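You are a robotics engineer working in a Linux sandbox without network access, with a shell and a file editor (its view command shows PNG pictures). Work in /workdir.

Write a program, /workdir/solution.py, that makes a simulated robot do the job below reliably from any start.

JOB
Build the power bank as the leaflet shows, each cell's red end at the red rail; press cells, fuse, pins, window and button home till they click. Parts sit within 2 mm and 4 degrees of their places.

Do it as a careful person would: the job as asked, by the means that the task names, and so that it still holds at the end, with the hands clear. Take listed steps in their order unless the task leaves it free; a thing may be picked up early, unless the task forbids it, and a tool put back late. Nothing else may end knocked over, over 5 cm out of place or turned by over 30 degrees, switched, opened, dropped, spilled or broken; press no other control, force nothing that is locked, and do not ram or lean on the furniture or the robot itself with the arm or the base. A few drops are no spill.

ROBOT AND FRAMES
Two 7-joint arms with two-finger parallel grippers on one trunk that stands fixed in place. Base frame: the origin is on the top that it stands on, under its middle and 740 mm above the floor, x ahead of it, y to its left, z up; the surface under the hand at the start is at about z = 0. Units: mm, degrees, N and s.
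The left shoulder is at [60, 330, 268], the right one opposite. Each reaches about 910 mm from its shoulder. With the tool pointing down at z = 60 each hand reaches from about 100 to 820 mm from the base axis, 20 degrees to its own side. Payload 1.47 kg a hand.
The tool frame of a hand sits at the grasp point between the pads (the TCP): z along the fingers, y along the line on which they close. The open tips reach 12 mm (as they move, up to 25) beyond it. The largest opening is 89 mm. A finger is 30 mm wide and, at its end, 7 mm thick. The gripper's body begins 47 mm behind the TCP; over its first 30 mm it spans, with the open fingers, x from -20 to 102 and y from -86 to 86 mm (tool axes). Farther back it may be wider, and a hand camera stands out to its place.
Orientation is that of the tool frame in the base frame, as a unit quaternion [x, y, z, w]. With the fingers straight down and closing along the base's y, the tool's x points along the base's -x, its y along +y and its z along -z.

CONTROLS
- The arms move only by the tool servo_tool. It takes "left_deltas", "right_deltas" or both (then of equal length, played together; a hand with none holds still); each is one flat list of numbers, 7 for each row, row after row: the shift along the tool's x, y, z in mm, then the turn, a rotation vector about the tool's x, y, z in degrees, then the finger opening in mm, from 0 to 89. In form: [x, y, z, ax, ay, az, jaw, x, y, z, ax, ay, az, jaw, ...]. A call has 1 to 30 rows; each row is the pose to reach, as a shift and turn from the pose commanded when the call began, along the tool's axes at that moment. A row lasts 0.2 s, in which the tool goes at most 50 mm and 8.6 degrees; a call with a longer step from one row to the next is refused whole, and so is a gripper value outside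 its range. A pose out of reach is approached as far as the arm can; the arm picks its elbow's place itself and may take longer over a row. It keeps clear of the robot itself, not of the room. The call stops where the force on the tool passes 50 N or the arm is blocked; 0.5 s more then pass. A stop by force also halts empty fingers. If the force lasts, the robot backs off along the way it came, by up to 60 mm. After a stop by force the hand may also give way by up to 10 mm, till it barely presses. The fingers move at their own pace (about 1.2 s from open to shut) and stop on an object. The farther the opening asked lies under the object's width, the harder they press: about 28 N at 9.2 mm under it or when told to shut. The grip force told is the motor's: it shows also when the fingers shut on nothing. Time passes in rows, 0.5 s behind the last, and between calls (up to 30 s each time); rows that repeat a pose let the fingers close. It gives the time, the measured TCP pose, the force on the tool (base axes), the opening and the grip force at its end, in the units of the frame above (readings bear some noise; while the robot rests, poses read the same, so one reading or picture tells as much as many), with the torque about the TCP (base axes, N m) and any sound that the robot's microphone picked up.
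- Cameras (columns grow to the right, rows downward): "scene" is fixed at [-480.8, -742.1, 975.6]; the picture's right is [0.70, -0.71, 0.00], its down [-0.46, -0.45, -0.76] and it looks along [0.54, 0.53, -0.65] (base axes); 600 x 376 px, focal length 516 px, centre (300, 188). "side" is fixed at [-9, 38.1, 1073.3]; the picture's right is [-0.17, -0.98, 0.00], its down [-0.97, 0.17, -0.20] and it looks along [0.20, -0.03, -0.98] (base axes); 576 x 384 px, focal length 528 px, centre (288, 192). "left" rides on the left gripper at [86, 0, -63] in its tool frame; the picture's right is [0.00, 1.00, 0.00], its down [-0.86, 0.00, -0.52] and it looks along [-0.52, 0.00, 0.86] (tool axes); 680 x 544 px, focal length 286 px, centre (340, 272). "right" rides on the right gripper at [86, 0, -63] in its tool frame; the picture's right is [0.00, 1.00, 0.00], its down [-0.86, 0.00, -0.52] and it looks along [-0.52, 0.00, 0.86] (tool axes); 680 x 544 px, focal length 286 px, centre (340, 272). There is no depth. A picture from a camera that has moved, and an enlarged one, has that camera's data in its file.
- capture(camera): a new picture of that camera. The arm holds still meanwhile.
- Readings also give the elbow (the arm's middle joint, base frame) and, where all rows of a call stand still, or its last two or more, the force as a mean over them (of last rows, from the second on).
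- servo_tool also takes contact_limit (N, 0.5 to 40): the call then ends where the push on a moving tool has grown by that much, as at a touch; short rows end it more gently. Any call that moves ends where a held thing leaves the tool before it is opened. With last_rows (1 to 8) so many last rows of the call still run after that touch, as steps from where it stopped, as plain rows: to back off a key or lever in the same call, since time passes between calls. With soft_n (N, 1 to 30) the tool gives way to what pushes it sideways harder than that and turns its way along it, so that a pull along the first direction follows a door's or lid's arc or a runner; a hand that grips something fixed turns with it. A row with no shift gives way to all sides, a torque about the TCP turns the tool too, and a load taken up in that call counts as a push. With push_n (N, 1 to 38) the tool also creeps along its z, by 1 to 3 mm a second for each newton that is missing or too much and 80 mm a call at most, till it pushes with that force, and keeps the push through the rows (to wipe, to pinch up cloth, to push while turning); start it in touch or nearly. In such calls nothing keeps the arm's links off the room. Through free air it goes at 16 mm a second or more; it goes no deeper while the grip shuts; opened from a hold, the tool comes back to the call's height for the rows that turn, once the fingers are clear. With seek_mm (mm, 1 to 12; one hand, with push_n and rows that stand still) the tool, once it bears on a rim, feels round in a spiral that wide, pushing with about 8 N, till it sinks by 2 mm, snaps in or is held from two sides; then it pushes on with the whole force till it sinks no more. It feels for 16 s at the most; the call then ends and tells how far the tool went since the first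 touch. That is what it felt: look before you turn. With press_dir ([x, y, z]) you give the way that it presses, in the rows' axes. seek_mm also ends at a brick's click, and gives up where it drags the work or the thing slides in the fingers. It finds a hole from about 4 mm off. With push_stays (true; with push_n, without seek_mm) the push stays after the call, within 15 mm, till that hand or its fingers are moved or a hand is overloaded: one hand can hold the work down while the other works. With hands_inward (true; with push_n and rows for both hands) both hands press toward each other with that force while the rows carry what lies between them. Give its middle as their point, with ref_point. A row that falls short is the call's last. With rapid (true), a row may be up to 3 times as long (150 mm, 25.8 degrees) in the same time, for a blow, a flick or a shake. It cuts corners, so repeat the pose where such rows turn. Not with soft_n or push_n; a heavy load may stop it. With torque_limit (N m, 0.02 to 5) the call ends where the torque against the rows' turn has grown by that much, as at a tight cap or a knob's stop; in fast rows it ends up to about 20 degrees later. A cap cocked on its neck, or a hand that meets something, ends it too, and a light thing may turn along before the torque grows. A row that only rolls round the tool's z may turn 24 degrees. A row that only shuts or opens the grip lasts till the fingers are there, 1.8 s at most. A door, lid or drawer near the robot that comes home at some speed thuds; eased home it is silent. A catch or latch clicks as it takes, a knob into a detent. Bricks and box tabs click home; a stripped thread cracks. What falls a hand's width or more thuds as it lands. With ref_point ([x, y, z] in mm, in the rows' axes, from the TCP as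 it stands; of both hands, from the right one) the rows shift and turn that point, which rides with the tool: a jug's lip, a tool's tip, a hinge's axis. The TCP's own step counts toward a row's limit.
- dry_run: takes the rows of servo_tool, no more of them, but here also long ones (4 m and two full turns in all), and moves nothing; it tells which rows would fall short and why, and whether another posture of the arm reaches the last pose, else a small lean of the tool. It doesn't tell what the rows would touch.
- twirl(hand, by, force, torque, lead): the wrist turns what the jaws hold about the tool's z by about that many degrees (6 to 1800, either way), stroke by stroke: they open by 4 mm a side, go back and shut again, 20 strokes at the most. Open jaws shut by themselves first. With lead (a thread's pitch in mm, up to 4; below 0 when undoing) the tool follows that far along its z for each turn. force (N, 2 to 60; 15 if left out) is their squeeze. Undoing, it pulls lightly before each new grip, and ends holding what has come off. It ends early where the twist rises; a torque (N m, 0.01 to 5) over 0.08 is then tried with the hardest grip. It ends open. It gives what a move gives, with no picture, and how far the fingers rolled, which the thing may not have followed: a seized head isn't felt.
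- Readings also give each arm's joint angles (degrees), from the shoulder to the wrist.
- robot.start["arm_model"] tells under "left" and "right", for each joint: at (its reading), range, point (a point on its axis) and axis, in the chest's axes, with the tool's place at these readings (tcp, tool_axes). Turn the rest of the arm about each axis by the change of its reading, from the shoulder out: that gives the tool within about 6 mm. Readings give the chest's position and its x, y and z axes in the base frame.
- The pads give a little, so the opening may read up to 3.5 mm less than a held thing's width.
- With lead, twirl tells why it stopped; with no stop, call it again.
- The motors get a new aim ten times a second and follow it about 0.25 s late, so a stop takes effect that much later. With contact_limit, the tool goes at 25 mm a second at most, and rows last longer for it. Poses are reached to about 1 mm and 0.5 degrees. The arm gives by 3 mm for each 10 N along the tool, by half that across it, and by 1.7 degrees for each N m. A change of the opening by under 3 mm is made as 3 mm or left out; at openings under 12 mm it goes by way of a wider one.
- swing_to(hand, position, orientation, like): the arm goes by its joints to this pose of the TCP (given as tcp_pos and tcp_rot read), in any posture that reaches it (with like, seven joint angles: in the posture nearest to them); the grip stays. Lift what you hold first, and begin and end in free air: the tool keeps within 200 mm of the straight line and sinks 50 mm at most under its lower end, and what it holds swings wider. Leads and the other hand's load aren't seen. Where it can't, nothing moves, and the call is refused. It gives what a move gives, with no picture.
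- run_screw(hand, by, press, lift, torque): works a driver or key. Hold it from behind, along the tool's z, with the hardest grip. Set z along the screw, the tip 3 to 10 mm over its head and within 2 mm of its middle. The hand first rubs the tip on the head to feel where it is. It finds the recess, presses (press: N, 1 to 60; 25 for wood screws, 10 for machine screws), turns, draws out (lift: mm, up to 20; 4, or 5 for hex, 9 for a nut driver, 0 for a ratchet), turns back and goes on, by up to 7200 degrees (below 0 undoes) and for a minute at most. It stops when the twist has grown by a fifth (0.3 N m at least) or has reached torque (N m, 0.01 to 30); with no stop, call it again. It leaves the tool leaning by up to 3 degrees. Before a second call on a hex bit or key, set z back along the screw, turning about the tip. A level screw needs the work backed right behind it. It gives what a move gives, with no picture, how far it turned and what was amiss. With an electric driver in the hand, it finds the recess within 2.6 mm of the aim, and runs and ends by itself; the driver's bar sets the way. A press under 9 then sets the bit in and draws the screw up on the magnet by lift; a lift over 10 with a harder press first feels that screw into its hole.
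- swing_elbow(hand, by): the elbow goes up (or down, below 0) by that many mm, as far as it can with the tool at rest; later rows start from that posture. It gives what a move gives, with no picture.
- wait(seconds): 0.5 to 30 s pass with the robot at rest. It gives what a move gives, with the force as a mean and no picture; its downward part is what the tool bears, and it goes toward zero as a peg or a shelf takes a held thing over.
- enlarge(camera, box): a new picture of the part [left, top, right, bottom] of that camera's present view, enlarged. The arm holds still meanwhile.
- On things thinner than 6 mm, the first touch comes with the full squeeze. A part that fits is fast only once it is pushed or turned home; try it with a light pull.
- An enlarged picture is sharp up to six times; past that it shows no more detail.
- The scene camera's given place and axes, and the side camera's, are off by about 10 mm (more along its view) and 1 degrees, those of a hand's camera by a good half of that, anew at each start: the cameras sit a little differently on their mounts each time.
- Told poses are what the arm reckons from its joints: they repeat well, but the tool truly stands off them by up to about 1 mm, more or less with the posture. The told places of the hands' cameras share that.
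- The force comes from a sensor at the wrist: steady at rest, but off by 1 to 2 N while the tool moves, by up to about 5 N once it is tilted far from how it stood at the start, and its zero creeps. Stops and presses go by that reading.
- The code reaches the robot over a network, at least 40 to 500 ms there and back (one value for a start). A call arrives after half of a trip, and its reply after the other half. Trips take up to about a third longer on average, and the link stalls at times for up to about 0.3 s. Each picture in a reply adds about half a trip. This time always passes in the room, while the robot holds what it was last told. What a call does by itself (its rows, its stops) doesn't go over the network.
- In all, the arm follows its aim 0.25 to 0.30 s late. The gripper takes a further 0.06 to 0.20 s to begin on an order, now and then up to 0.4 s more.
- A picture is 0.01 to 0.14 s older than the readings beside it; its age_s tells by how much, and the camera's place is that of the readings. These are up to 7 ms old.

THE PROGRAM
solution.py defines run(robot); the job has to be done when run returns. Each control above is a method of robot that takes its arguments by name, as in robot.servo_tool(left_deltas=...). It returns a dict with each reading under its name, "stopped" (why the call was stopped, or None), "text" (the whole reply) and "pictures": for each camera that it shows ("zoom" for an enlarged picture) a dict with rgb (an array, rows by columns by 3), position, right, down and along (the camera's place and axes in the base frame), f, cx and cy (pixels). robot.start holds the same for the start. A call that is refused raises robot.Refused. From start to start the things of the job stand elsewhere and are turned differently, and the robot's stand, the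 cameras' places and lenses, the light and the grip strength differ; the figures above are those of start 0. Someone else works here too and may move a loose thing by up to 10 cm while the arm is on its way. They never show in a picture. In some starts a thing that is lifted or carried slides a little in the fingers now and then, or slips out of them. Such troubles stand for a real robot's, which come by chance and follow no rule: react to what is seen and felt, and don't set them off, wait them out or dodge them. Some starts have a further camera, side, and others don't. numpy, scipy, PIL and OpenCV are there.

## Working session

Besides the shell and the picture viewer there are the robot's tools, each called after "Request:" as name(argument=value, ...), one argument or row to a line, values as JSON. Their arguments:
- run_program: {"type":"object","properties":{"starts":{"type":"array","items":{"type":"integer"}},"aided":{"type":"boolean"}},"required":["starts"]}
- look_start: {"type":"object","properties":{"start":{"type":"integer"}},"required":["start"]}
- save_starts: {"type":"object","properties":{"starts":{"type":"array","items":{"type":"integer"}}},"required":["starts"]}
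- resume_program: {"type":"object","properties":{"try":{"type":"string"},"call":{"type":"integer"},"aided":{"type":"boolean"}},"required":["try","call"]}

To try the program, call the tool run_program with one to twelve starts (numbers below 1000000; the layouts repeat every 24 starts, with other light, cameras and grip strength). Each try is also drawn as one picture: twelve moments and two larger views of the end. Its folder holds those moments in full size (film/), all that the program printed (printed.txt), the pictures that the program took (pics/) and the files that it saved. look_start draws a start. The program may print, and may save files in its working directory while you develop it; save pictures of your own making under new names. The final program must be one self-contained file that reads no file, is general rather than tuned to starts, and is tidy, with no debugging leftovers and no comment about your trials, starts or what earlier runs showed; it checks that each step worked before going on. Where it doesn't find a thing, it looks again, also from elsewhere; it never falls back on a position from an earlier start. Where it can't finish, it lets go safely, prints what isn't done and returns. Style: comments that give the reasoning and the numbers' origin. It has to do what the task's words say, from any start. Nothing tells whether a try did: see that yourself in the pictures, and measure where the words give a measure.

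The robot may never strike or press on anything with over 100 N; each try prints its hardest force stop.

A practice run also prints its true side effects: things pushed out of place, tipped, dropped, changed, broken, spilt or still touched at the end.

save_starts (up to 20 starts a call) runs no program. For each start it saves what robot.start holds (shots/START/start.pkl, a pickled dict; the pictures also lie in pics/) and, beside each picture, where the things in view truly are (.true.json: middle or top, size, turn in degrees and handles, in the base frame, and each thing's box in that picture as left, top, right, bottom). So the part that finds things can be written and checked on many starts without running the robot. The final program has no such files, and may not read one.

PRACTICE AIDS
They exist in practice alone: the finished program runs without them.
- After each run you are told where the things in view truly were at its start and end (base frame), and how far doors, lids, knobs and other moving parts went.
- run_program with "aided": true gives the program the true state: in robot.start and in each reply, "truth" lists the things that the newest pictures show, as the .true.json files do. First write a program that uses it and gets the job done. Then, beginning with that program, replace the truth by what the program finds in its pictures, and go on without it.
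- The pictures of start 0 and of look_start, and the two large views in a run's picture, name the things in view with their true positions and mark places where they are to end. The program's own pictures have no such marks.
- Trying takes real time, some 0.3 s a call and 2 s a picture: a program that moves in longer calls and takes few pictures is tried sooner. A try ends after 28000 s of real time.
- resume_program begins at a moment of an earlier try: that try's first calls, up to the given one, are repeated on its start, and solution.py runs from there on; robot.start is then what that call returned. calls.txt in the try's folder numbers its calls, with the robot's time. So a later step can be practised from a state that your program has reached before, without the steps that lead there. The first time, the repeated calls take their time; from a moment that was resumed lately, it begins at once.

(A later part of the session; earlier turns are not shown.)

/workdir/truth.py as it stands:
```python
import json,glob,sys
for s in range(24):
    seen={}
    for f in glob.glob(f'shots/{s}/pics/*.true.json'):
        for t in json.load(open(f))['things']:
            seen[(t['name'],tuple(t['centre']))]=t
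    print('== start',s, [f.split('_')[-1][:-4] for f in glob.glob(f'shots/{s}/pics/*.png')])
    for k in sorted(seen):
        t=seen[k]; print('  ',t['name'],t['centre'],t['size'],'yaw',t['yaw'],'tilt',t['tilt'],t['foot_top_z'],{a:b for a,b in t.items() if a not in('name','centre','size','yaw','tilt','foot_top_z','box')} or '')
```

View /tmp/m0.png

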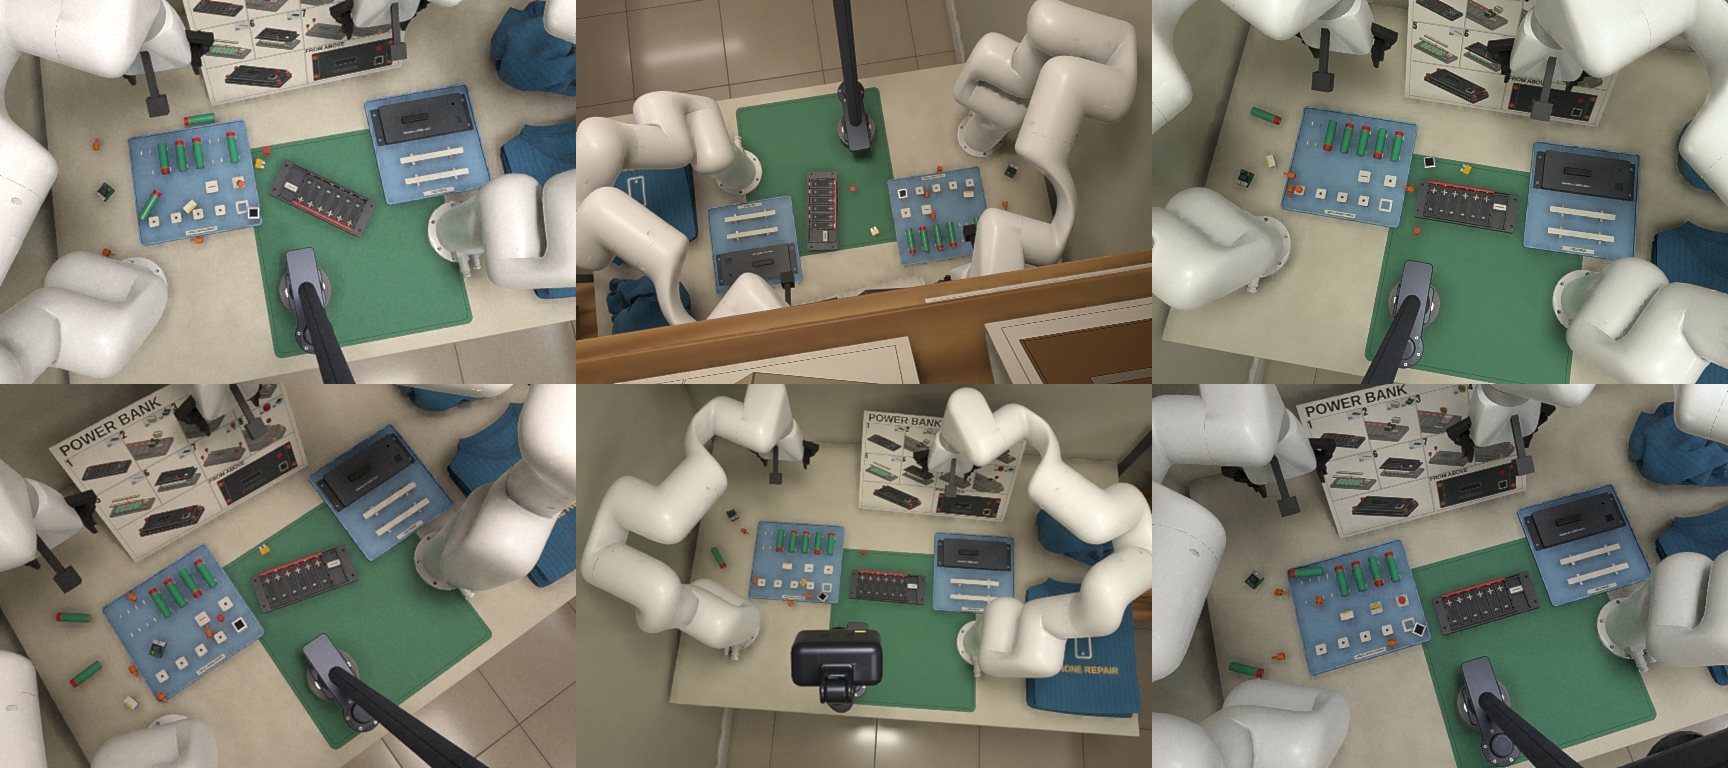

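View /tmp/m1.png

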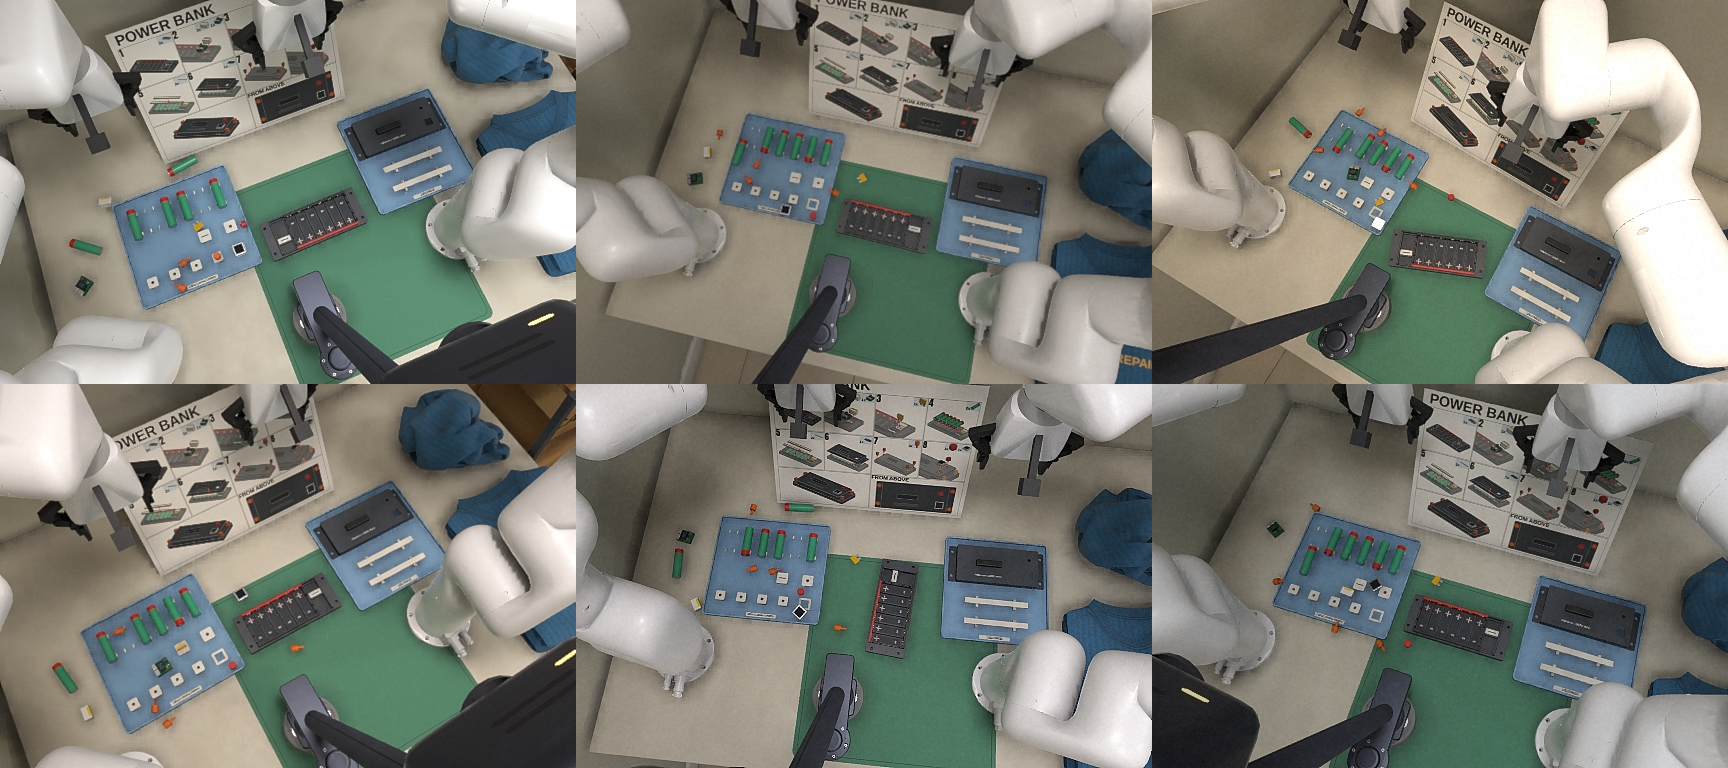

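```bash
cd /workdir; python3 truth.py | tail -n +188 | grep -v "cell pad" | grep -v "tilt 0 \[5.0, 23.0\]" | sed 's/\[[0-9.]*, [0-9.]*, [0-9.]*\] yaw/yaw/; s/\.0//g'
```

```text
== start 11 ['scene', 'left', 'right', 'side']
   corner pin [139, 164, 10] yaw 176 tilt 111 [-1, 21] 
   corner pin [196, 314, 10] yaw 63 tilt 110 [-2, 23] 
   corner pin [384, 314, 7] yaw 160 tilt 90 [-1, 15] 
   flat fuse [296, 0, 3] yaw 161 tilt 90 [0, 5] 
   power bank case [213, -70, 13] yaw -90 tilt 0 [0, 25] 
   power bank lid [310, -312, 18] yaw -90 tilt 0 [4, 31] 
   round cell [256, 273, 14] yaw -87 tilt 4 [3, 24] 
   socket board [307, 375, 8] yaw 151 tilt 0 [0, 15] 
   torch module [214, 168, 12] yaw -94 tilt 0 [4, 19] 
== start 12 ['scene', 'left', 'right', 'side']
   corner pin [215, 411, 7] yaw 29 tilt 90 [-1, 15] 
   corner pin [221, 251, 11] yaw 24 tilt 90 [3, 19] 
   corner pin [271, 292, 11] yaw -82 tilt 90 [3, 19] 
   flat fuse [279, 25, 3] yaw 162 tilt 90 [0, 5] 
   power bank case [188, -72, 13] yaw -85 tilt 0 [0, 25] 
   power bank lid [310, -312, 18] yaw -90 tilt 0 [4, 31] 
   round cell [305, 390, 9] yaw 6 tilt 0 [0, 18] 
   socket board [372, 353, 8] yaw 80 tilt 0 [0, 15] 
   torch module [161, 200, 12] yaw -16 tilt 0 [4, 19] 
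== start 13 ['scene', 'left', 'right', 'side']
   corner pin [130, 257, 7] yaw -148 tilt 90 [0, 14] 
   corner pin [224, 313, 10] yaw 57 tilt 113 [-2, 22] 
   corner pin [285, 341, 7] yaw -63 tilt 90 [0, 14] 
   flat fuse [214, 160, 7] yaw 160 tilt 90 [4, 9] 
   power bank case [213, -70, 13] yaw -90 tilt 0 [0, 25] 
   power bank lid [311, -305, 18] yaw -88 tilt 0 [4, 31] 
   round cell [385, 359, 9] yaw -14 tilt 0 [0, 18] 
   socket board [312, 279, 12] yaw 71 tilt 0 [4, 19] 
   torch module [182, 375, 8] yaw 78 tilt 0 [0, 15] 
== start 14 ['scene', 'left', 'right', 'side']
   corner pin [167, 198, 11] yaw 18 tilt 90 [4, 18] 
   corner pin [198, 356, 7] yaw 146 tilt 90 [-1, 15] 
   corner pin [359, 323, 7] yaw 86 tilt 90 [-3, 16] 
   flat fuse [214, 136, 7] yaw -60 tilt 90 [4, 9] 
   power bank case [213, -70, 13] yaw -90 tilt 0 [0, 25] 
   power bank lid [314, -311, 18] yaw -90 tilt 0 [4, 31] 
   round cell [224, 231, 13] yaw 150 tilt 0 [4, 22] 
   round cell [293, 396, 9] yaw -64 tilt 0 [0, 18] 
   socket board [258, 335, 8] yaw 173 tilt 0 [0, 15] 
   torch module [168, 404, 8] yaw -115 tilt 0 [0, 15] 
== start 15 ['scene', 'left', 'right', 'side']
   corner pin [203, 263, 11] yaw 50 tilt 90 [4, 18] 
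   corner pin [249, 322, 7] yaw 25 tilt 90 [0, 14] 
   corner pin [388, 205, 7] yaw -6 tilt 90 [-1, 15] 
   flat fuse [238, 150, 15] yaw -90 tilt 0 [6, 24] 
   power bank case [192, -61, 13] yaw -42 tilt 0 [0, 25] 
   power bank lid [310, -312, 18] yaw -90 tilt 0 [4, 31] 
   socket board [318, 363, 8] yaw -126 tilt 0 [0, 15] 
   torch module [388, 250, 8] yaw 111 tilt 0 [0, 15] 
== start 16 ['scene', 'left', 'right', 'side']
   corner pin [204, 261, 11] yaw 121 tilt 90 [3, 19] 
   corner pin [377, 254, 10] yaw -4 tilt 110 [-2, 22] 
   corner pin [384, 327, 7] yaw 59 tilt 90 [-1, 15] 
   flat fuse [145, 42, 3] yaw 70 tilt 90 [0, 5] 
   power bank case [221, -75, 13] yaw -89 tilt 0 [0, 25] 
   power bank lid [310, -312, 18] yaw -90 tilt 0 [4, 31] 
   round cell [318, 395, 9] yaw 65 tilt 0 [0, 18] 
   socket board [164, 326, 8] yaw -91 tilt 0 [0, 15] 
   torch module [153, 378, 8] yaw -79 tilt 0 [0, 15] 
== start 17 ['scene', 'left', 'right', 'side']
   corner pin [220, 261, 11] yaw 2 tilt 90 [3, 19] 
   corner pin [284, 319, 7] yaw -124 tilt 90 [-1, 14] 
   corner pin [320, 400, 7] yaw 78 tilt 90 [-1, 15] 
   flat fuse [215, 73, 9] yaw -89 tilt 104 [4, 14] 
   power bank case [197, -112, 13] yaw -15 tilt 0 [0, 25] 
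   power bank lid [310, -312, 18] yaw -90 tilt 0 [4, 31] 
   round cell [213, 182, 13] yaw 168 tilt 1 [4, 23] 
   round cell [305, 69, 13] yaw 95 tilt 11 [2, 24] 
   socket board [176, 391, 8] yaw 124 tilt 0 [0, 15] 
   torch module [350, 325, 8] yaw -8 tilt 0 [0, 15] 
== start 18 ['scene', 'left', 'right', 'side']
   corner pin [127, 169, 7] yaw 50 tilt 90 [-1, 15] 
   corner pin [212, 275, 11] yaw 91 tilt 90 [1, 20] 
   corner pin [255, 347, 7] yaw 105 tilt 90 [0, 14] 
   flat fuse [214, 135, 7] yaw -101 tilt 90 [4, 9] 
   power bank case [170, -85, 13] yaw -7 tilt 0 [0, 25] 
   power bank lid [310, -312, 18] yaw -90 tilt 0 [4, 31] 
   round cell [323, 344, 9] yaw -34 tilt 11 [-2, 20] 
   socket board [236, 256, 12] yaw -44 tilt 0 [4, 19] 
   torch module [187, 347, 8] yaw 105 tilt 0 [0, 15] 
== start 19 ['scene', 'left', 'right', 'side']
   corner pin [140, 248, 10] yaw -164 tilt 111 [-2, 22] 
   corner pin [159, 177, 11] yaw -19 tilt 90 [4, 18] 
   corner pin [283, 302, 11] yaw -112 tilt 92 [4, 19] 
   flat fuse [213, 138, 7] yaw 3 tilt 90 [4, 9] 
   power bank case [213, -70, 13] yaw -90 tilt 0 [0, 25] 
   power bank lid [310, -312, 18] yaw -90 tilt 0 [4, 31] 
   round cell [353, 12, 9] yaw -99 tilt 136 [-4, 22] 
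   socket board [219, 223, 12] yaw 80 tilt 0 [4, 19] 
   torch module [164, 373, 8] yaw -36 tilt 0 [0, 15] 
== start 20 ['scene', 'left', 'right', 'side']
   corner pin [231, 352, 7] yaw 142 tilt 90 [-2, 16] 
   corner pin [251, 188, 11] yaw 47 tilt 90 [4, 18] 
   corner pin [376, 171, 10] yaw 0 tilt 112 [-1, 22] 
   flat fuse [238, 150, 15] yaw -90 tilt 0 [6, 24] 
   power bank case [226, -76, 13] yaw -93 tilt 0 [0, 25] 
   power bank lid [310, -312, 18] yaw -90 tilt 0 [4, 31] 
   socket board [384, 348, 8] yaw -59 tilt 0 [0, 15] 
   torch module [170, 404, 8] yaw 132 tilt 0 [0, 15] 
== start 21 ['scene', 'left', 'right', 'side']
   corner pin [230, 275, 11] yaw -54 tilt 90 [3, 19] 
   corner pin [238, 189, 11] yaw 161 tilt 90 [3, 19] 
   corner pin [344, 294, 11] yaw -175 tilt 90 [3, 19] 
   flat fuse [233, 125, 7] yaw -161 tilt 90 [4, 9] 
   power bank case [226, -76, 13] yaw -91 tilt 0 [0, 25] 
   power bank lid [310, -312, 18] yaw -90 tilt 0 [4, 31] 
   round cell [213, 334, 9] yaw 70 tilt 34 [-4, 22] 
   round cell [329, 76, 13] yaw 87 tilt 11 [2, 24] 
   socket board [179, 389, 8] yaw 58 tilt 0 [0, 15] 
   torch module [309, 358, 8] yaw 98 tilt 0 [0, 15] 
== start 22 ['scene', 'left', 'right', 'side']
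   corner pin [310, 304, 11] yaw -155 tilt 93 [3, 20] 
   corner pin [361, 362, 7] yaw 134 tilt 90 [-1, 15] 
   corner pin [386, 262, 7] yaw 162 tilt 90 [0, 14] 
   flat fuse [151, 56, 7] yaw 0 tilt 122 [0, 14] 
   power bank case [192, -68, 13] yaw 95 tilt 0 [0, 25] 
   power bank lid [310, -312, 18] yaw -90 tilt 0 [4, 31] 
   round cell [247, 350, 9] yaw -137 tilt 0 [0, 18] 
   socket board [233, 254, 12] yaw 160 tilt 0 [4, 19] 
   torch module [170, 212, 12] yaw -46 tilt 0 [4, 19] 
== start 23 ['scene', 'left', 'right', 'side']
   corner pin [135, 258, 9] yaw -174 tilt 105 [0, 19] 
   corner pin [385, 230, 7] yaw -24 tilt 90 [-1, 15] 
   corner pin [390, 167, 7] yaw 37 tilt 90 [-1, 15] 
   flat fuse [201, 48, 3] yaw -11 tilt 90 [0, 5] 
   power bank case [189, -89, 13] yaw 31 tilt 0 [0, 25] 
   power bank lid [310, -312, 18] yaw -90 tilt 0 [4, 31] 
   round cell [213, 258, 13] yaw 103 tilt 0 [4, 22] 
   socket board [264, 366, 8] yaw 107 tilt 0 [0, 15] 
   torch module [209, 351, 8] yaw -152 tilt 0 [0, 15] 
```

View /tmp/m2.png

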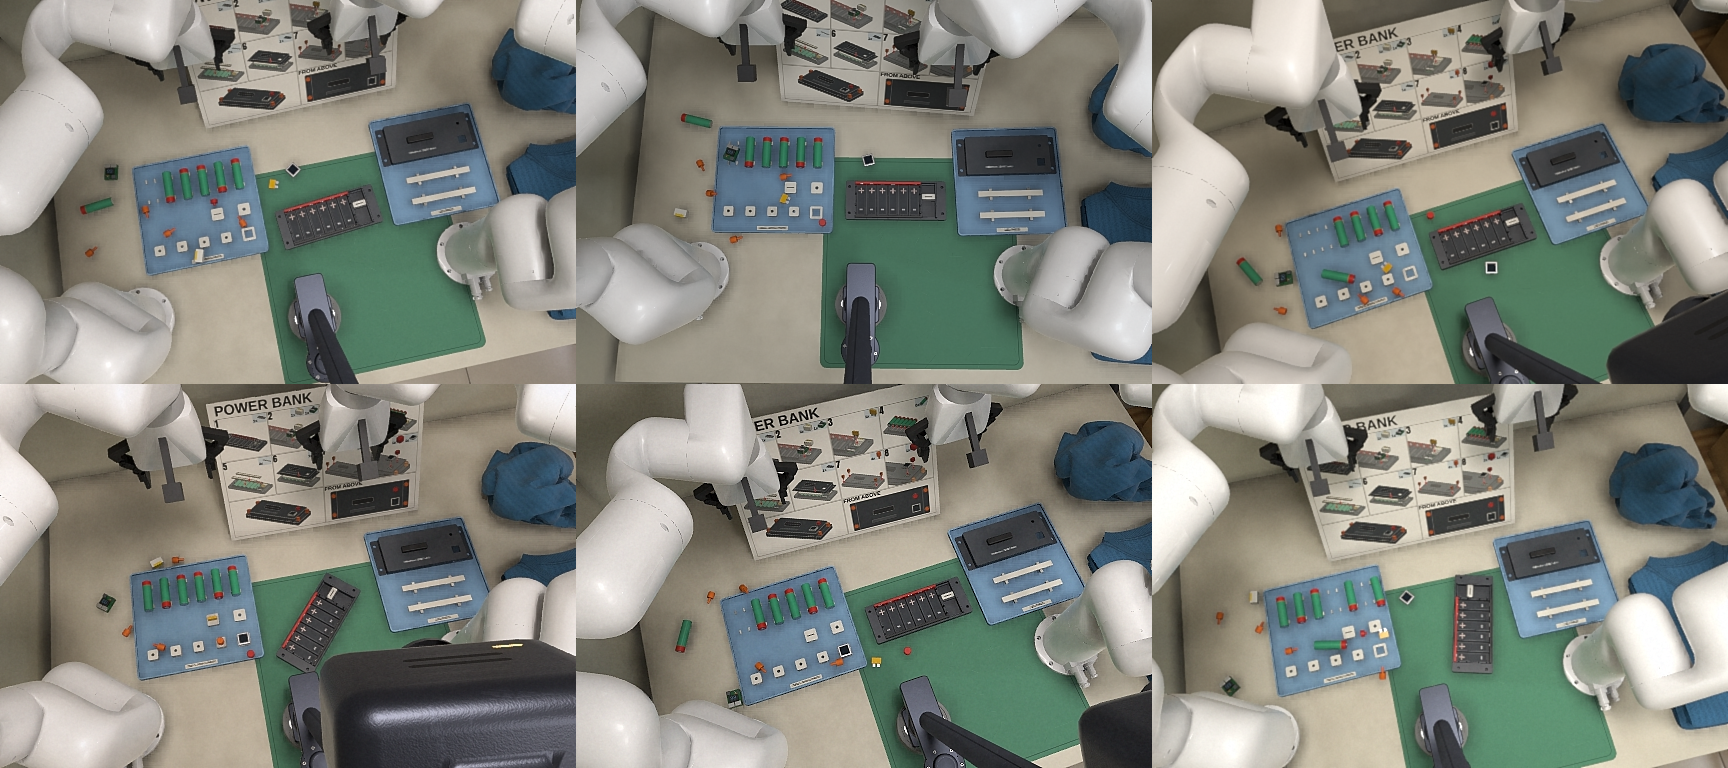

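View /tmp/m3.png

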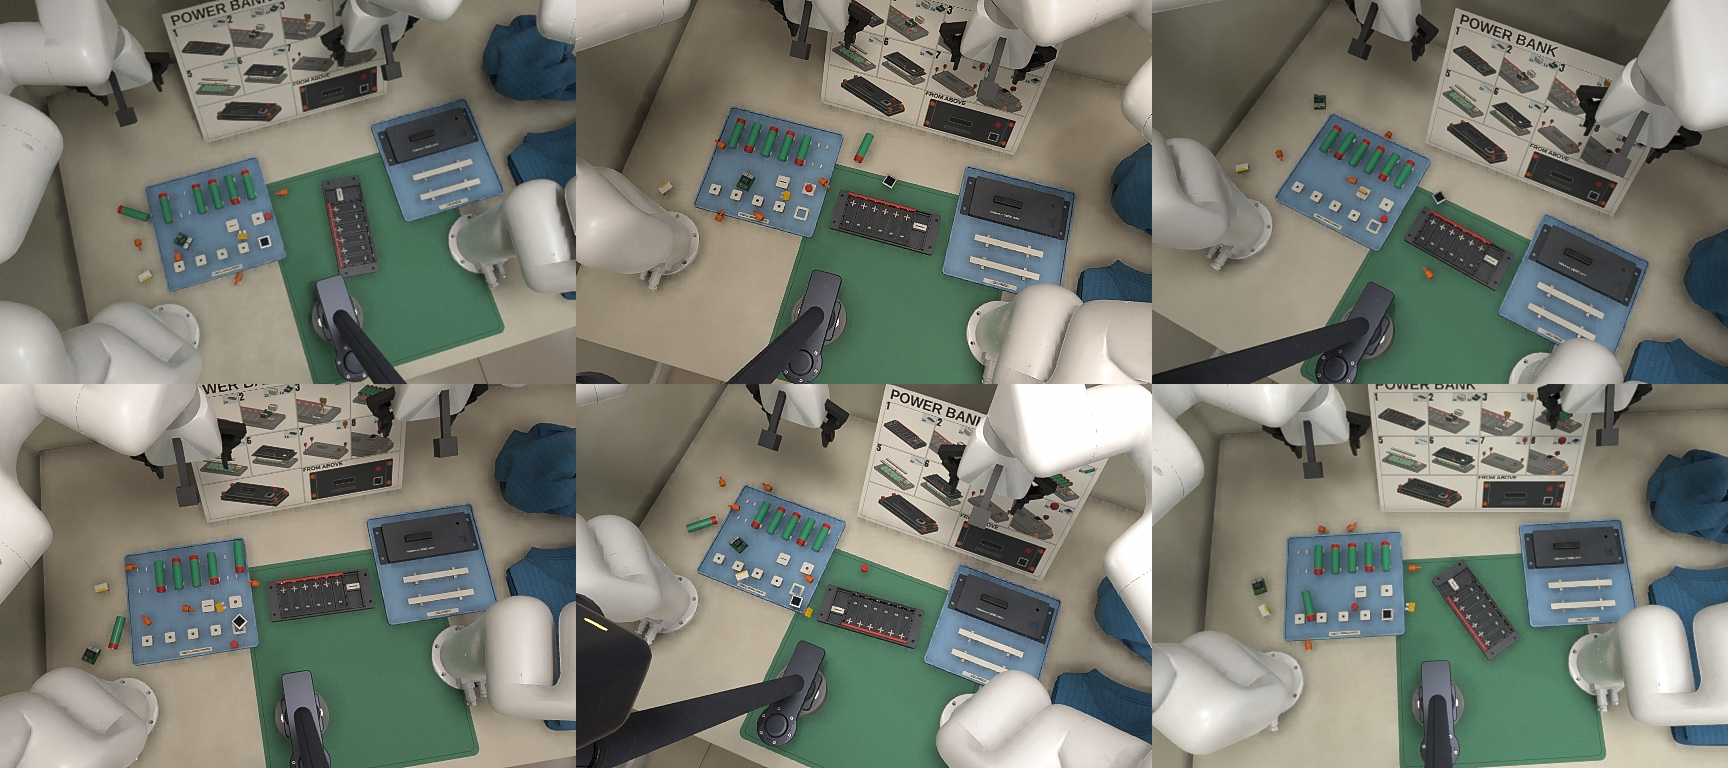

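```bash
mkdir -p /workdir/dev; cd /workdir; cat > dev/base.py <<'E'
import numpy as np, cv2, pickle
from scipy.spatial.transform import Rotation as Rot
def down(yaw=0., tilt=0.):
    """tool pointing down; yaw 0: tool x along base -x.  tilt: about the tool's y"""
    return Rot.from_euler('z',yaw,degrees=True).as_matrix() @ np.diag([-1.,1,-1]) @ Rot.from_euler('y',tilt,degrees=True).as_matrix()
class Arm:
    def __init__(s, robot, hand):
        s.r=robot; s.h=hand; s.last=robot.start; s.jaw=s.last[hand+'_finger_gap']
    @property
    def p(s): return np.array(s.last[s.h+'_tcp_pos'],float)
    @property
    def R(s): return Rot.from_quat(s.last[s.h+'_tcp_rot']).as_matrix()
    def go(s,p=None,R=None,jaw=None,step=45,astep=8,**kw):
        p0,R0=s.p,s.R
        p=p0 if p is None else np.array(p,float); R=R0 if R is None else R
        if jaw is not None: s.jaw=jaw
        d=R0.T@(p-p0); rv=Rot.from_matrix(R0.T@R).as_rotvec(degrees=True)
        n=int(max(1,np.ceil(np.linalg.norm(d)/step),np.ceil(np.linalg.norm(rv)/astep)))
        rows=[]
        for i in range(1,n+1): rows+=list(d*i/n)+list(rv*i/n)+[min(89,s.jaw)]
        s.last=s.r.servo_tool(**{s.h+'_deltas':[float(x) for x in rows]},**kw)
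        return s.last
def save(name,pic):
    pickle.dump(pic,open(name+'.pkl','wb')); cv2.imwrite(name+'.png',pic['rgb'][...,::-1])
E
cat dev/base.py > solution.py; cat >> solution.py <<'E'
def run(robot):
    L=Arm(robot,'left'); Rr=Arm(robot,'right')
    print([ (t['name'],t['centre']) for t in robot.start.get('truth',[])])
    r=Rr.go([330,-150,300],down(0)); print(r['text']); print(r['pictures'].keys())
    r=Rr.go([330,-70,260],down(0,-20)); print(r['text'])
    r=robot.capture(camera='right'); print(r['text']); save('leaf',r['pictures']['right'])
    r=robot.enlarge(camera='right',box=[100,150,340,342]); print(r['text']); save('leaf_a',r['pictures']['zoom'])
    r=robot.enlarge(camera='right',box=[300,150,540,342]); save('leaf_b',r['pictures']['zoom'])
    Rr.go([330,-330,260],down(0))
    r=L.go([300,200,200],down(0,0)); print(r['text'])
    r=L.go([220,200,200],down(0,31)); print(r['text'])
    save('tray',robot.capture(camera='left')['pictures']['left'])
    r=robot.enlarge(camera='left',box=[200,160,480,384]); save('tray_z',r['pictures']['zoom'])
    r=L.go([220,-70,150],down(0,31)); print(r['text'])
    save('case',robot.capture(camera='left')['pictures']['left'])
    r=robot.enlarge(camera='left',box=[200,160,480,384]); save('case_z',r['pictures']['zoom'])
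    print([ (t['name'],t['centre']) for t in r.get('truth',[])])
E
```

```text
(no output)
```

Request:
run_program(
  starts=[0],
  aided=true,
)

```text
start 0: the program ran to its end; ended at 12 s after 13 calls; force stops 0; side effects: none; picture: runs/003_start0/film.png
truly, at the start (base frame, mm): power bank case middle [176.0, -70.0, 13.0], turned 54.0 degrees; socket board middle [267.0, 369.0, 8.0], turned -138.0 degrees; torch module middle [204.0, 199.0, 12.0], turned 125.0 degrees; cell pad middle [224.0, -310.0, 14.0], turned -90.0 degrees; cell pad middle [179.0, -310.0, 14.0], turned -90.0 degrees; power bank lid middle [306.0, -310.0, 18.0], turned -90.0 degrees; flat fuse middle [271.0, 44.0, 3.0], turned 157.0 degrees; round cell middle [222.0, 279.0, 13.0], turned -128.0 degrees; round cell middle [313.0, 239.0, 14.0], turned 90.0 degrees; round cell middle [313.0, 203.0, 14.0], turned -90.0 degrees; round cell middle [313.0, 167.0, 14.0], turned -90.0 degrees; round cell middle [387.0, 154.0, 9.0], turned -1.0 degrees; round cell middle [313.0, 95.0, 14.0], turned -90.0 degrees; corner pin middle [372.0, 375.0, 7.0], turned 74.0 degrees; corner pin middle [140.0, 374.0, 7.0], turned -119.0 degrees; corner pin middle [136.0, 198.0, 7.0], turned 167.0 degrees
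truly, at the end (base frame, mm): power bank case middle [176.0, -70.0, 13.0], turned 54.0 degrees; socket board middle [267.0, 369.0, 8.0], turned -138.0 degrees; torch module middle [204.0, 199.0, 12.0], turned 125.0 degrees; cell pad middle [224.0, -310.0, 14.0], turned -90.0 degrees; cell pad middle [179.0, -310.0, 14.0], turned -90.0 degrees; power bank lid middle [306.0, -310.0, 18.0], turned -90.0 degrees; flat fuse middle [271.0, 44.0, 3.0], turned 157.0 degrees; round cell middle [222.0, 279.0, 13.0], turned -128.0 degrees; round cell middle [313.0, 239.0, 14.0], turned 90.0 degrees; round cell middle [313.0, 203.0, 14.0], turned -90.0 degrees; round cell middle [313.0, 167.0, 14.0], turned -90.0 degrees; round cell middle [387.0, 154.0, 9.0], turned -1.0 degrees; round cell middle [313.0, 95.0, 14.0], turned -90.0 degrees; corner pin middle [372.0, 375.0, 7.0], turned 74.0 degrees; corner pin middle [140.0, 374.0, 7.0], turned -119.0 degrees; corner pin middle [136.0, 198.0, 7.0], turned 167.0 degrees
sition: [0.2, -0.1, 268.0]
chest axes: [[1.0, 0.0, 0.0], [0.0, 1.0, 0.0], [0.0, 0.0, 1.0]]
hardest press of base, trunk or arm so far: 31 N
stops so far: 1
stopped in row 4 (left hand): the arm was blocked; the commanded pose is now the measured one
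clock: 8.3
left_tcp_pos: [219.0, 199.3, 200.2]
left_tcp_rot: [0.001, 0.964, 0.0, -0.266]
left_force: [-0.1, -0.2, -0.2]
left_torque: [0.03, 0.01, -0.02]
left_finger_gap: 88.7
left_finger_force: 0.0
left_joint angles: [25.5, -27.3, -0.9, 147.3, 12.1, 88.6, -158.7]
left_elbow: [-19.2, 369.1, 552.0]
right_tcp_pos: [329.0, -330.7, 259.6]
right_tcp_rot: [0.0, 1.0, -0.001, 0.0]
right_force: [-0.1, 0.2, -0.1]
right_torque: [-0.03, -0.02, 0.01]
right_finger_gap: 88.7
right_finger_force: 0.0
right_joint angles: [61.9, -62.3, -41.2, 144.1, -35.8, 90.9, -140.9]
right_elbow: [-23.0, -559.1, 439.1]
left joints allow a turn about the tool's z of: [20.0, -360.0]
chest position: [0.2, -0.1, 268.0]
chest axes: [[1.0, 0.0, 0.0], [0.0, 1.0, 0.0], [0.0, 0.0, 1.0]]
hardest press of base, trunk or arm so far: 31 N
stops so far: 1
clock: 11.3
left_tcp_pos: [221.6, -68.8, 150.3]
left_tcp_rot: [0.001, 0.964, 0.0, -0.267]
left_force: [-0.2, 0.2, -0.1]
left_torque: [-0.03, -0.02, 0.01]
left_finger_gap: 88.7
left_finger_force: 0.1
left_joint angles: [40.0, 11.4, 16.1, 118.1, 23.6, 70.7, -135.5]
left_elbow: [132.9, 250.0, 544.9]
right_tcp_pos: [329.0, -330.7, 259.6]
right_tcp_rot: [0.0, 1.0, -0.001, 0.0]
right_force: [-0.2, 0.4, 0.1]
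right_torque: [-0.06, -0.03, 0.0]
right_finger_gap: 88.7
right_finger_force: 0.0
right_joint angles: [61.9, -62.3, -41.2, 144.1, -35.7, 90.9, -140.9]
right_elbow: [-23.0, -559.1, 439.1]
left joints allow a turn about the tool's z of: [40.0, -310.0]
chest position: [0.2, -0.1, 268.0]
chest axes: [[1.0, 0.0, 0.0], [0.0, 1.0, 0.0], [0.0, 0.0, 1.0]]
hardest press of base, trunk or arm so far: 31 N
stops so far: 1
[('power bank case', [176.0, -70.0, 13.0]), ('socket board', [267.0, 369.0, 8.0]), ('torch module', [204.0, 199.0, 12.0]), ('cell pad', [224.0, -310.0, 14.0]), ('cell pad', [179.0, -310.0, 14.0]), ('power bank lid', [306.0, -310.0, 18.0]), ('flat fuse', [271.0, 44.0, 3.0]), ('round cell', [222.0, 279.0, 13.0]), ('round cell', [313.0, 239.0, 14.0]), ('round cell', [313.0, 203.0, 14.0]), ('round cell', [313.0, 167.0, 14.0]), ('round cell', [387.0, 154.0, 9.0]), ('round cell', [313.0, 95.0, 14.0]), ('corner pin', [372.0, 375.0, 7.0]), ('corner pin', [140.0, 374.0, 7.0]), ('corner pin', [136.0, 198.0, 7.0])]
```

```bash
cd /workdir/runs/003_start0; ls . pics film; cat calls.txt | cut -c1-200; grep -v "chest\|force\|torque\|elbow" printed.txt | head -70
```

```text
.:
calls.txt
case.pkl
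case.png
case_z.pkl
case_z.png
film
film.png
leaf.pkl
leaf.png
leaf_a.pkl
leaf_a.png
leaf_b.pkl
leaf_b.png
pics
printed.txt
solution.py
tray.pkl
tray.png
tray_z.pkl
tray_z.png

film:
00_0s.png
01_0s.png
02_0s.png
03_7s.png
04_7s.png
05_7s.png
06_7s.png
07_7s.png
08_7s.png
09_12s.png
10_12s.png
11_12s.png

pics:
000_left.json
000_left.png
000_right.json
000_right.png
000_scene.json
000_scene.png
000_side.json
000_side.png
003_right.json
003_right.png
004_zoom.json
004_zoom.png
005_zoom.json
005_zoom.png
010_left.json
010_left.png
011_zoom.json
011_zoom.png
013_left.json
013_left.png
014_zoom.json
014_zoom.png
1 1.2 s servo_tool
2 2.4 s servo_tool
3 2.5 s capture
4 2.6 s enlarge
5 2.8 s enlarge
6 4.8 s servo_tool
7 6.8 s servo_tool
8 8.3 s servo_tool
9 8.3 s capture
10 8.5 s enlarge
11 11.3 s servo_tool
12 11.4 s capture
13 11.6 s enlarge
[('power bank case', [176.0, -70.0, 13.0]), ('socket board', [267.0, 369.0, 8.0]), ('torch module', [204.0, 199.0, 12.0]), ('cell pad', [224.0, -310.0, 14.0]), ('cell pad', [179.0, -310.0, 14.0]), ('power bank lid', [306.0, -310.0, 18.0]), ('flat fuse', [271.0, 44.0, 3.0]), ('round cell', [222.0, 279.0, 13.0]), ('round cell', [313.0, 239.0, 14.0]), ('round cell', [313.0, 203.0, 14.0]), ('round cell', [313.0, 167.0, 14.0]), ('round cell', [387.0, 154.0, 9.0]), ('round cell', [313.0, 95.0, 14.0]), ('corner pin', [372.0, 375.0, 7.0]), ('corner pin', [140.0, 374.0, 7.0]), ('corner pin', [136.0, 198.0, 7.0])]
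clock: 1.2
left_tcp_pos: [356.1, 161.1, 333.6]
left_tcp_rot: [0.0, 1.0, -0.002, -0.001]
left_finger_gap: 88.7
left_joint angles: [26.5, -26.8, 2.3, 125.1, 1.3, 81.7, -151.6]
right_tcp_pos: [330.0, -150.0, 300.8]
right_tcp_rot: [0.001, 1.0, 0.002, 0.003]
right_finger_gap: 88.7
right_joint angles: [78.6, -38.5, -33.4, 132.4, -20.4, 81.4, -125.5]
right joints allow a turn about the tool's z of: [360.0, -110.0]
dict_keys([])
clock: 2.4
left_tcp_pos: [356.1, 161.1, 333.6]
left_tcp_rot: [0.0, 1.0, -0.002, -0.001]
left_finger_gap: 88.7
left_joint angles: [26.5, -26.8, 2.3, 125.1, 1.3, 81.7, -151.6]
right_tcp_pos: [329.2, -69.7, 259.6]
right_tcp_rot: [-0.003, 0.986, -0.001, 0.17]
right_finger_gap: 88.7
right_joint angles: [79.6, -32.0, -23.5, 142.2, -33.3, 61.1, -107.3]
right joints allow a turn about the tool's z of: [350.0, -90.0]
taken
2.83 times; it has an f, cx and cy of its own
clock: 6.8
left_tcp_pos: [330.5, 178.0, 270.1]
left_tcp_rot: [0.001, 1.0, 0.001, -0.003]
left_finger_gap: 88.7
left_joint angles: [22.8, -33.0, 5.2, 139.7, 3.1, 73.6, -153.8]
right_tcp_pos: [329.0, -330.7, 259.6]
right_tcp_rot: [0.0, 1.0, -0.001, 0.0]
right_finger_gap: 88.7
right_joint angles: [61.9, -62.3, -41.2, 144.1, -35.8, 90.9, -140.9]
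left joints allow a turn about the tool's z of: [110.0, -330.0]
the left forearm leant on something, up to 31 N
hardest press of base, trunk or arm so far: 31 N
stops so far: 1
stopped in row 4 (left hand): the arm was blocked; the commanded pose is now the measured one
clock: 8.3
left_tcp_pos: [219.0, 199.3, 200.2]
left_tcp_rot: [0.001, 0.964, 0.0, -0.266]
left_finger_gap: 88.7
left_joint angles: [25.5, -27.3, -0.9, 147.3, 12.1, 88.6, -158.7]
right_tcp_pos: [329.0, -330.7, 259.6]
right_tcp_rot: [0.0, 1.0, -0.001, 0.0]
right_finger_gap: 88.7
right_joint angles: [61.9, -62.3, -41.2, 144.1, -35.8, 90.9, -140.9]
left joints allow a turn about the tool's z of: [20.0, -360.0]
hardest press of base, trunk or arm so far: 31 N
stops so far: 1
clock: 11.3
left_tcp_pos: [221.6, -68.8, 150.3]
left_tcp_rot: [0.001, 0.964, 0.0, -0.267]
left_finger_gap: 88.7
left_joint angles: [40.0, 11.4, 16.1, 118.1, 23.6, 70.7, -135.5]
right_tcp_pos: [329.0, -330.7, 259.6]
right_tcp_rot: [0.0, 1.0, -0.001, 0.0]
right_finger_gap: 88.7
right_joint angles: [61.9, -62.3, -41.2, 144.1, -35.7, 90.9, -140.9]
left joints allow a turn about the tool's z of: [40.0, -310.0]
hardest press of base, trunk or arm so far: 31 N
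stops so far: 1
[('power bank case', [176.0, -70.0, 13.0]), ('socket board', [267.0, 369.0, 8.0]), ('torch module', [204.0, 199.0, 12.0]), ('cell pad', [224.0, -310.0, 14.0]), ('cell pad', [179.0, -310.0, 14.0]), ('power bank lid', [306.0, -310.0, 18.0]), ('flat fuse', [271.0, 44.0, 3.0]), ('round cell', [222.0, 279.0, 13.0]), ('round cell', [313.0, 239.0, 14.0]), ('round cell', [313.0, 203.0, 14.0]), ('round cell', [313.0, 167.0, 14.0]), ('round cell', [387.0, 154.0, 9.0]), ('round cell', [313.0, 95.0, 14.0]), ('corner pin', [372.0, 375.0, 7.0]), ('corner pin', [140.0, 374.0, 7.0]), ('corner pin', [136.0, 198.0, 7.0])]
```

View /workdir/runs/003_start0/film.png

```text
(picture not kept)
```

```bash
cd /workdir/runs/003_start0; python3 -c "
import cv2,numpy as np
a=[cv2.imread(f)[::-1,::-1] for f in ['leaf.png','leaf_b.png','leaf_a.png']]
print([x.shape for x in a])
cv2.imwrite('/tmp/a.png',np.hstack(a))
a=[cv2.imread(f) for f in ['tray.png','tray_z.png','case.png','case_z.png']]
cv2.imwrite('/tmp/b.png',np.vstack([np.hstack(a[:2]),np.hstack(a[2:])]))
"
```

```text
[(544, 680, 3), (544, 680, 3), (544, 680, 3)]
```

View /tmp/a.png

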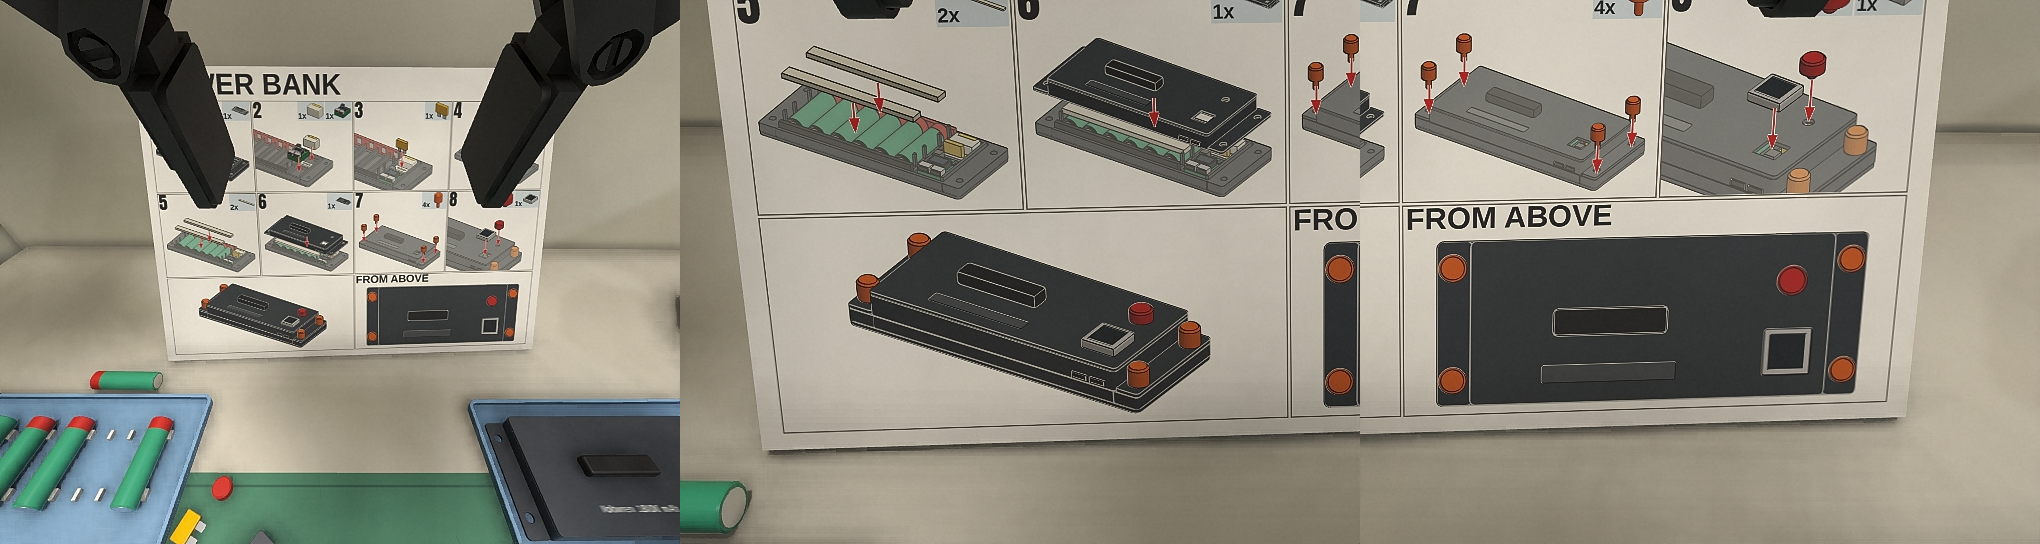

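View /tmp/b.png

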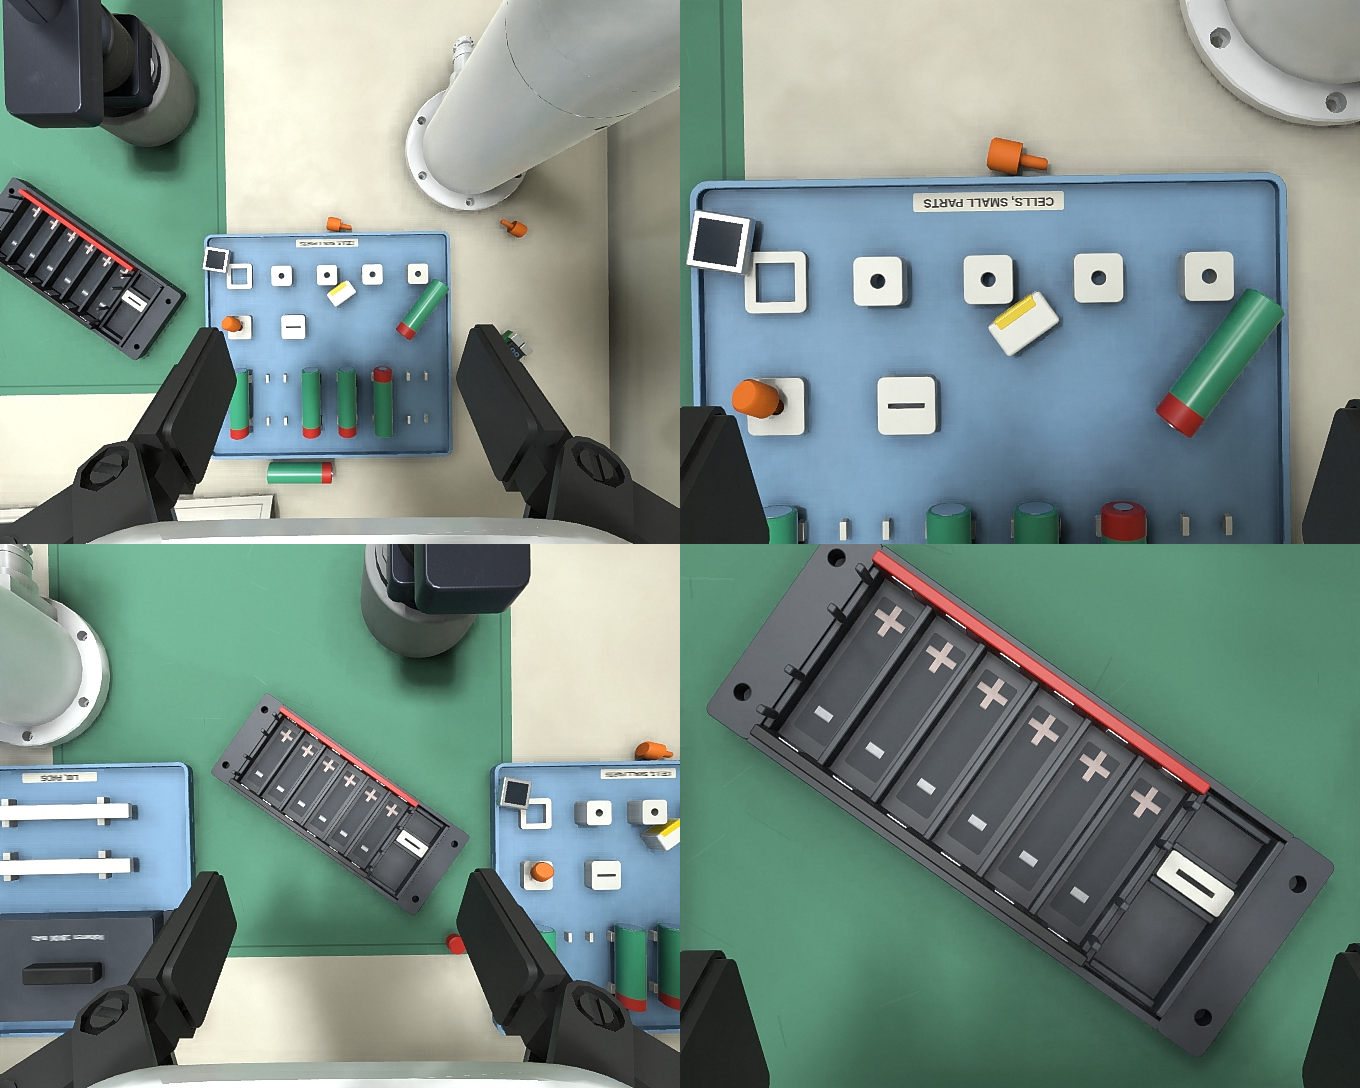

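```bash
cd /workdir; cat >> dev/base.py <<'E'
CAMP=np.array([86.,0,-63]); CAMR=np.array([[0,1,0],[-0.857,0,-0.515],[-0.515,0,0.857]]).T
def proj(pic,P):
    d=np.asarray(P,float)-pic['position']; z=d@pic['along']
    return np.stack([pic['cx']+pic['f']*(d@pic['right'])/z, pic['cy']+pic['f']*(d@pic['down'])/z],-1)
def zoom(robot,h,pic,P,w,name):
    u,v=proj(pic,P); hh=w*0.4
    u=np.clip(u,w/2,680-w/2); v=np.clip(v,hh,544-hh)
    r=robot.enlarge(camera=h,box=[int(u-w/2),int(v-hh),int(u+w/2),int(v+hh)]); save(name,r['pictures']['zoom']); return r['pictures']['zoom']
def cap(robot,h,name):
    p=robot.capture(camera=h)['pictures'][h]; save(name,p); return p
def brief(r,h):
    t=[l for l in r['text'].split('\n') if ':' not in l or l.startswith(('stopped','sound','hardest'))or 'sound' in l]
    print(round(r['clock'],1),h,r[h+'_tcp_pos'],r[h+'_joint angles'],'F',r[h+'_force'],'gap',r[h+'_finger_gap'],r[h+'_finger_force'],t)
E
cat dev/base.py > solution.py; cat >> solution.py <<'E'
def run(robot):
    L=Arm(robot,'left'); Rr=Arm(robot,'right')
    brief(Rr.go([380,-70,300],down(0,-10)),'right')
    p=cap(robot,'right','leaf')
    brief(Rr.go([370,-70,340],down(0,-15)),'right')
    p=cap(robot,'right','leaf')
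    for i,y in enumerate([60,-20,-100,-180]):
        zoom(robot,'right',p,[520,y,165],130,f'leaf{i}')
    # look around
    brief(Rr.go([330,-200,330],down(0,0)),'right')
    brief(Rr.go([330,-200,330],down(-90,0)),'right')
    brief(Rr.go([330,-200,330],down(-90,60)),'right')
    cap(robot,'right','room0')
    brief(Rr.go([330,-100,350],down(90,-60)),'right')
    cap(robot,'right','room1')
    brief(Rr.go([330,-100,350],down(90,-90)),'right')
    cap(robot,'right','room2')
    cap(robot,'scene','scene')
E
```

```text
(no output)
```

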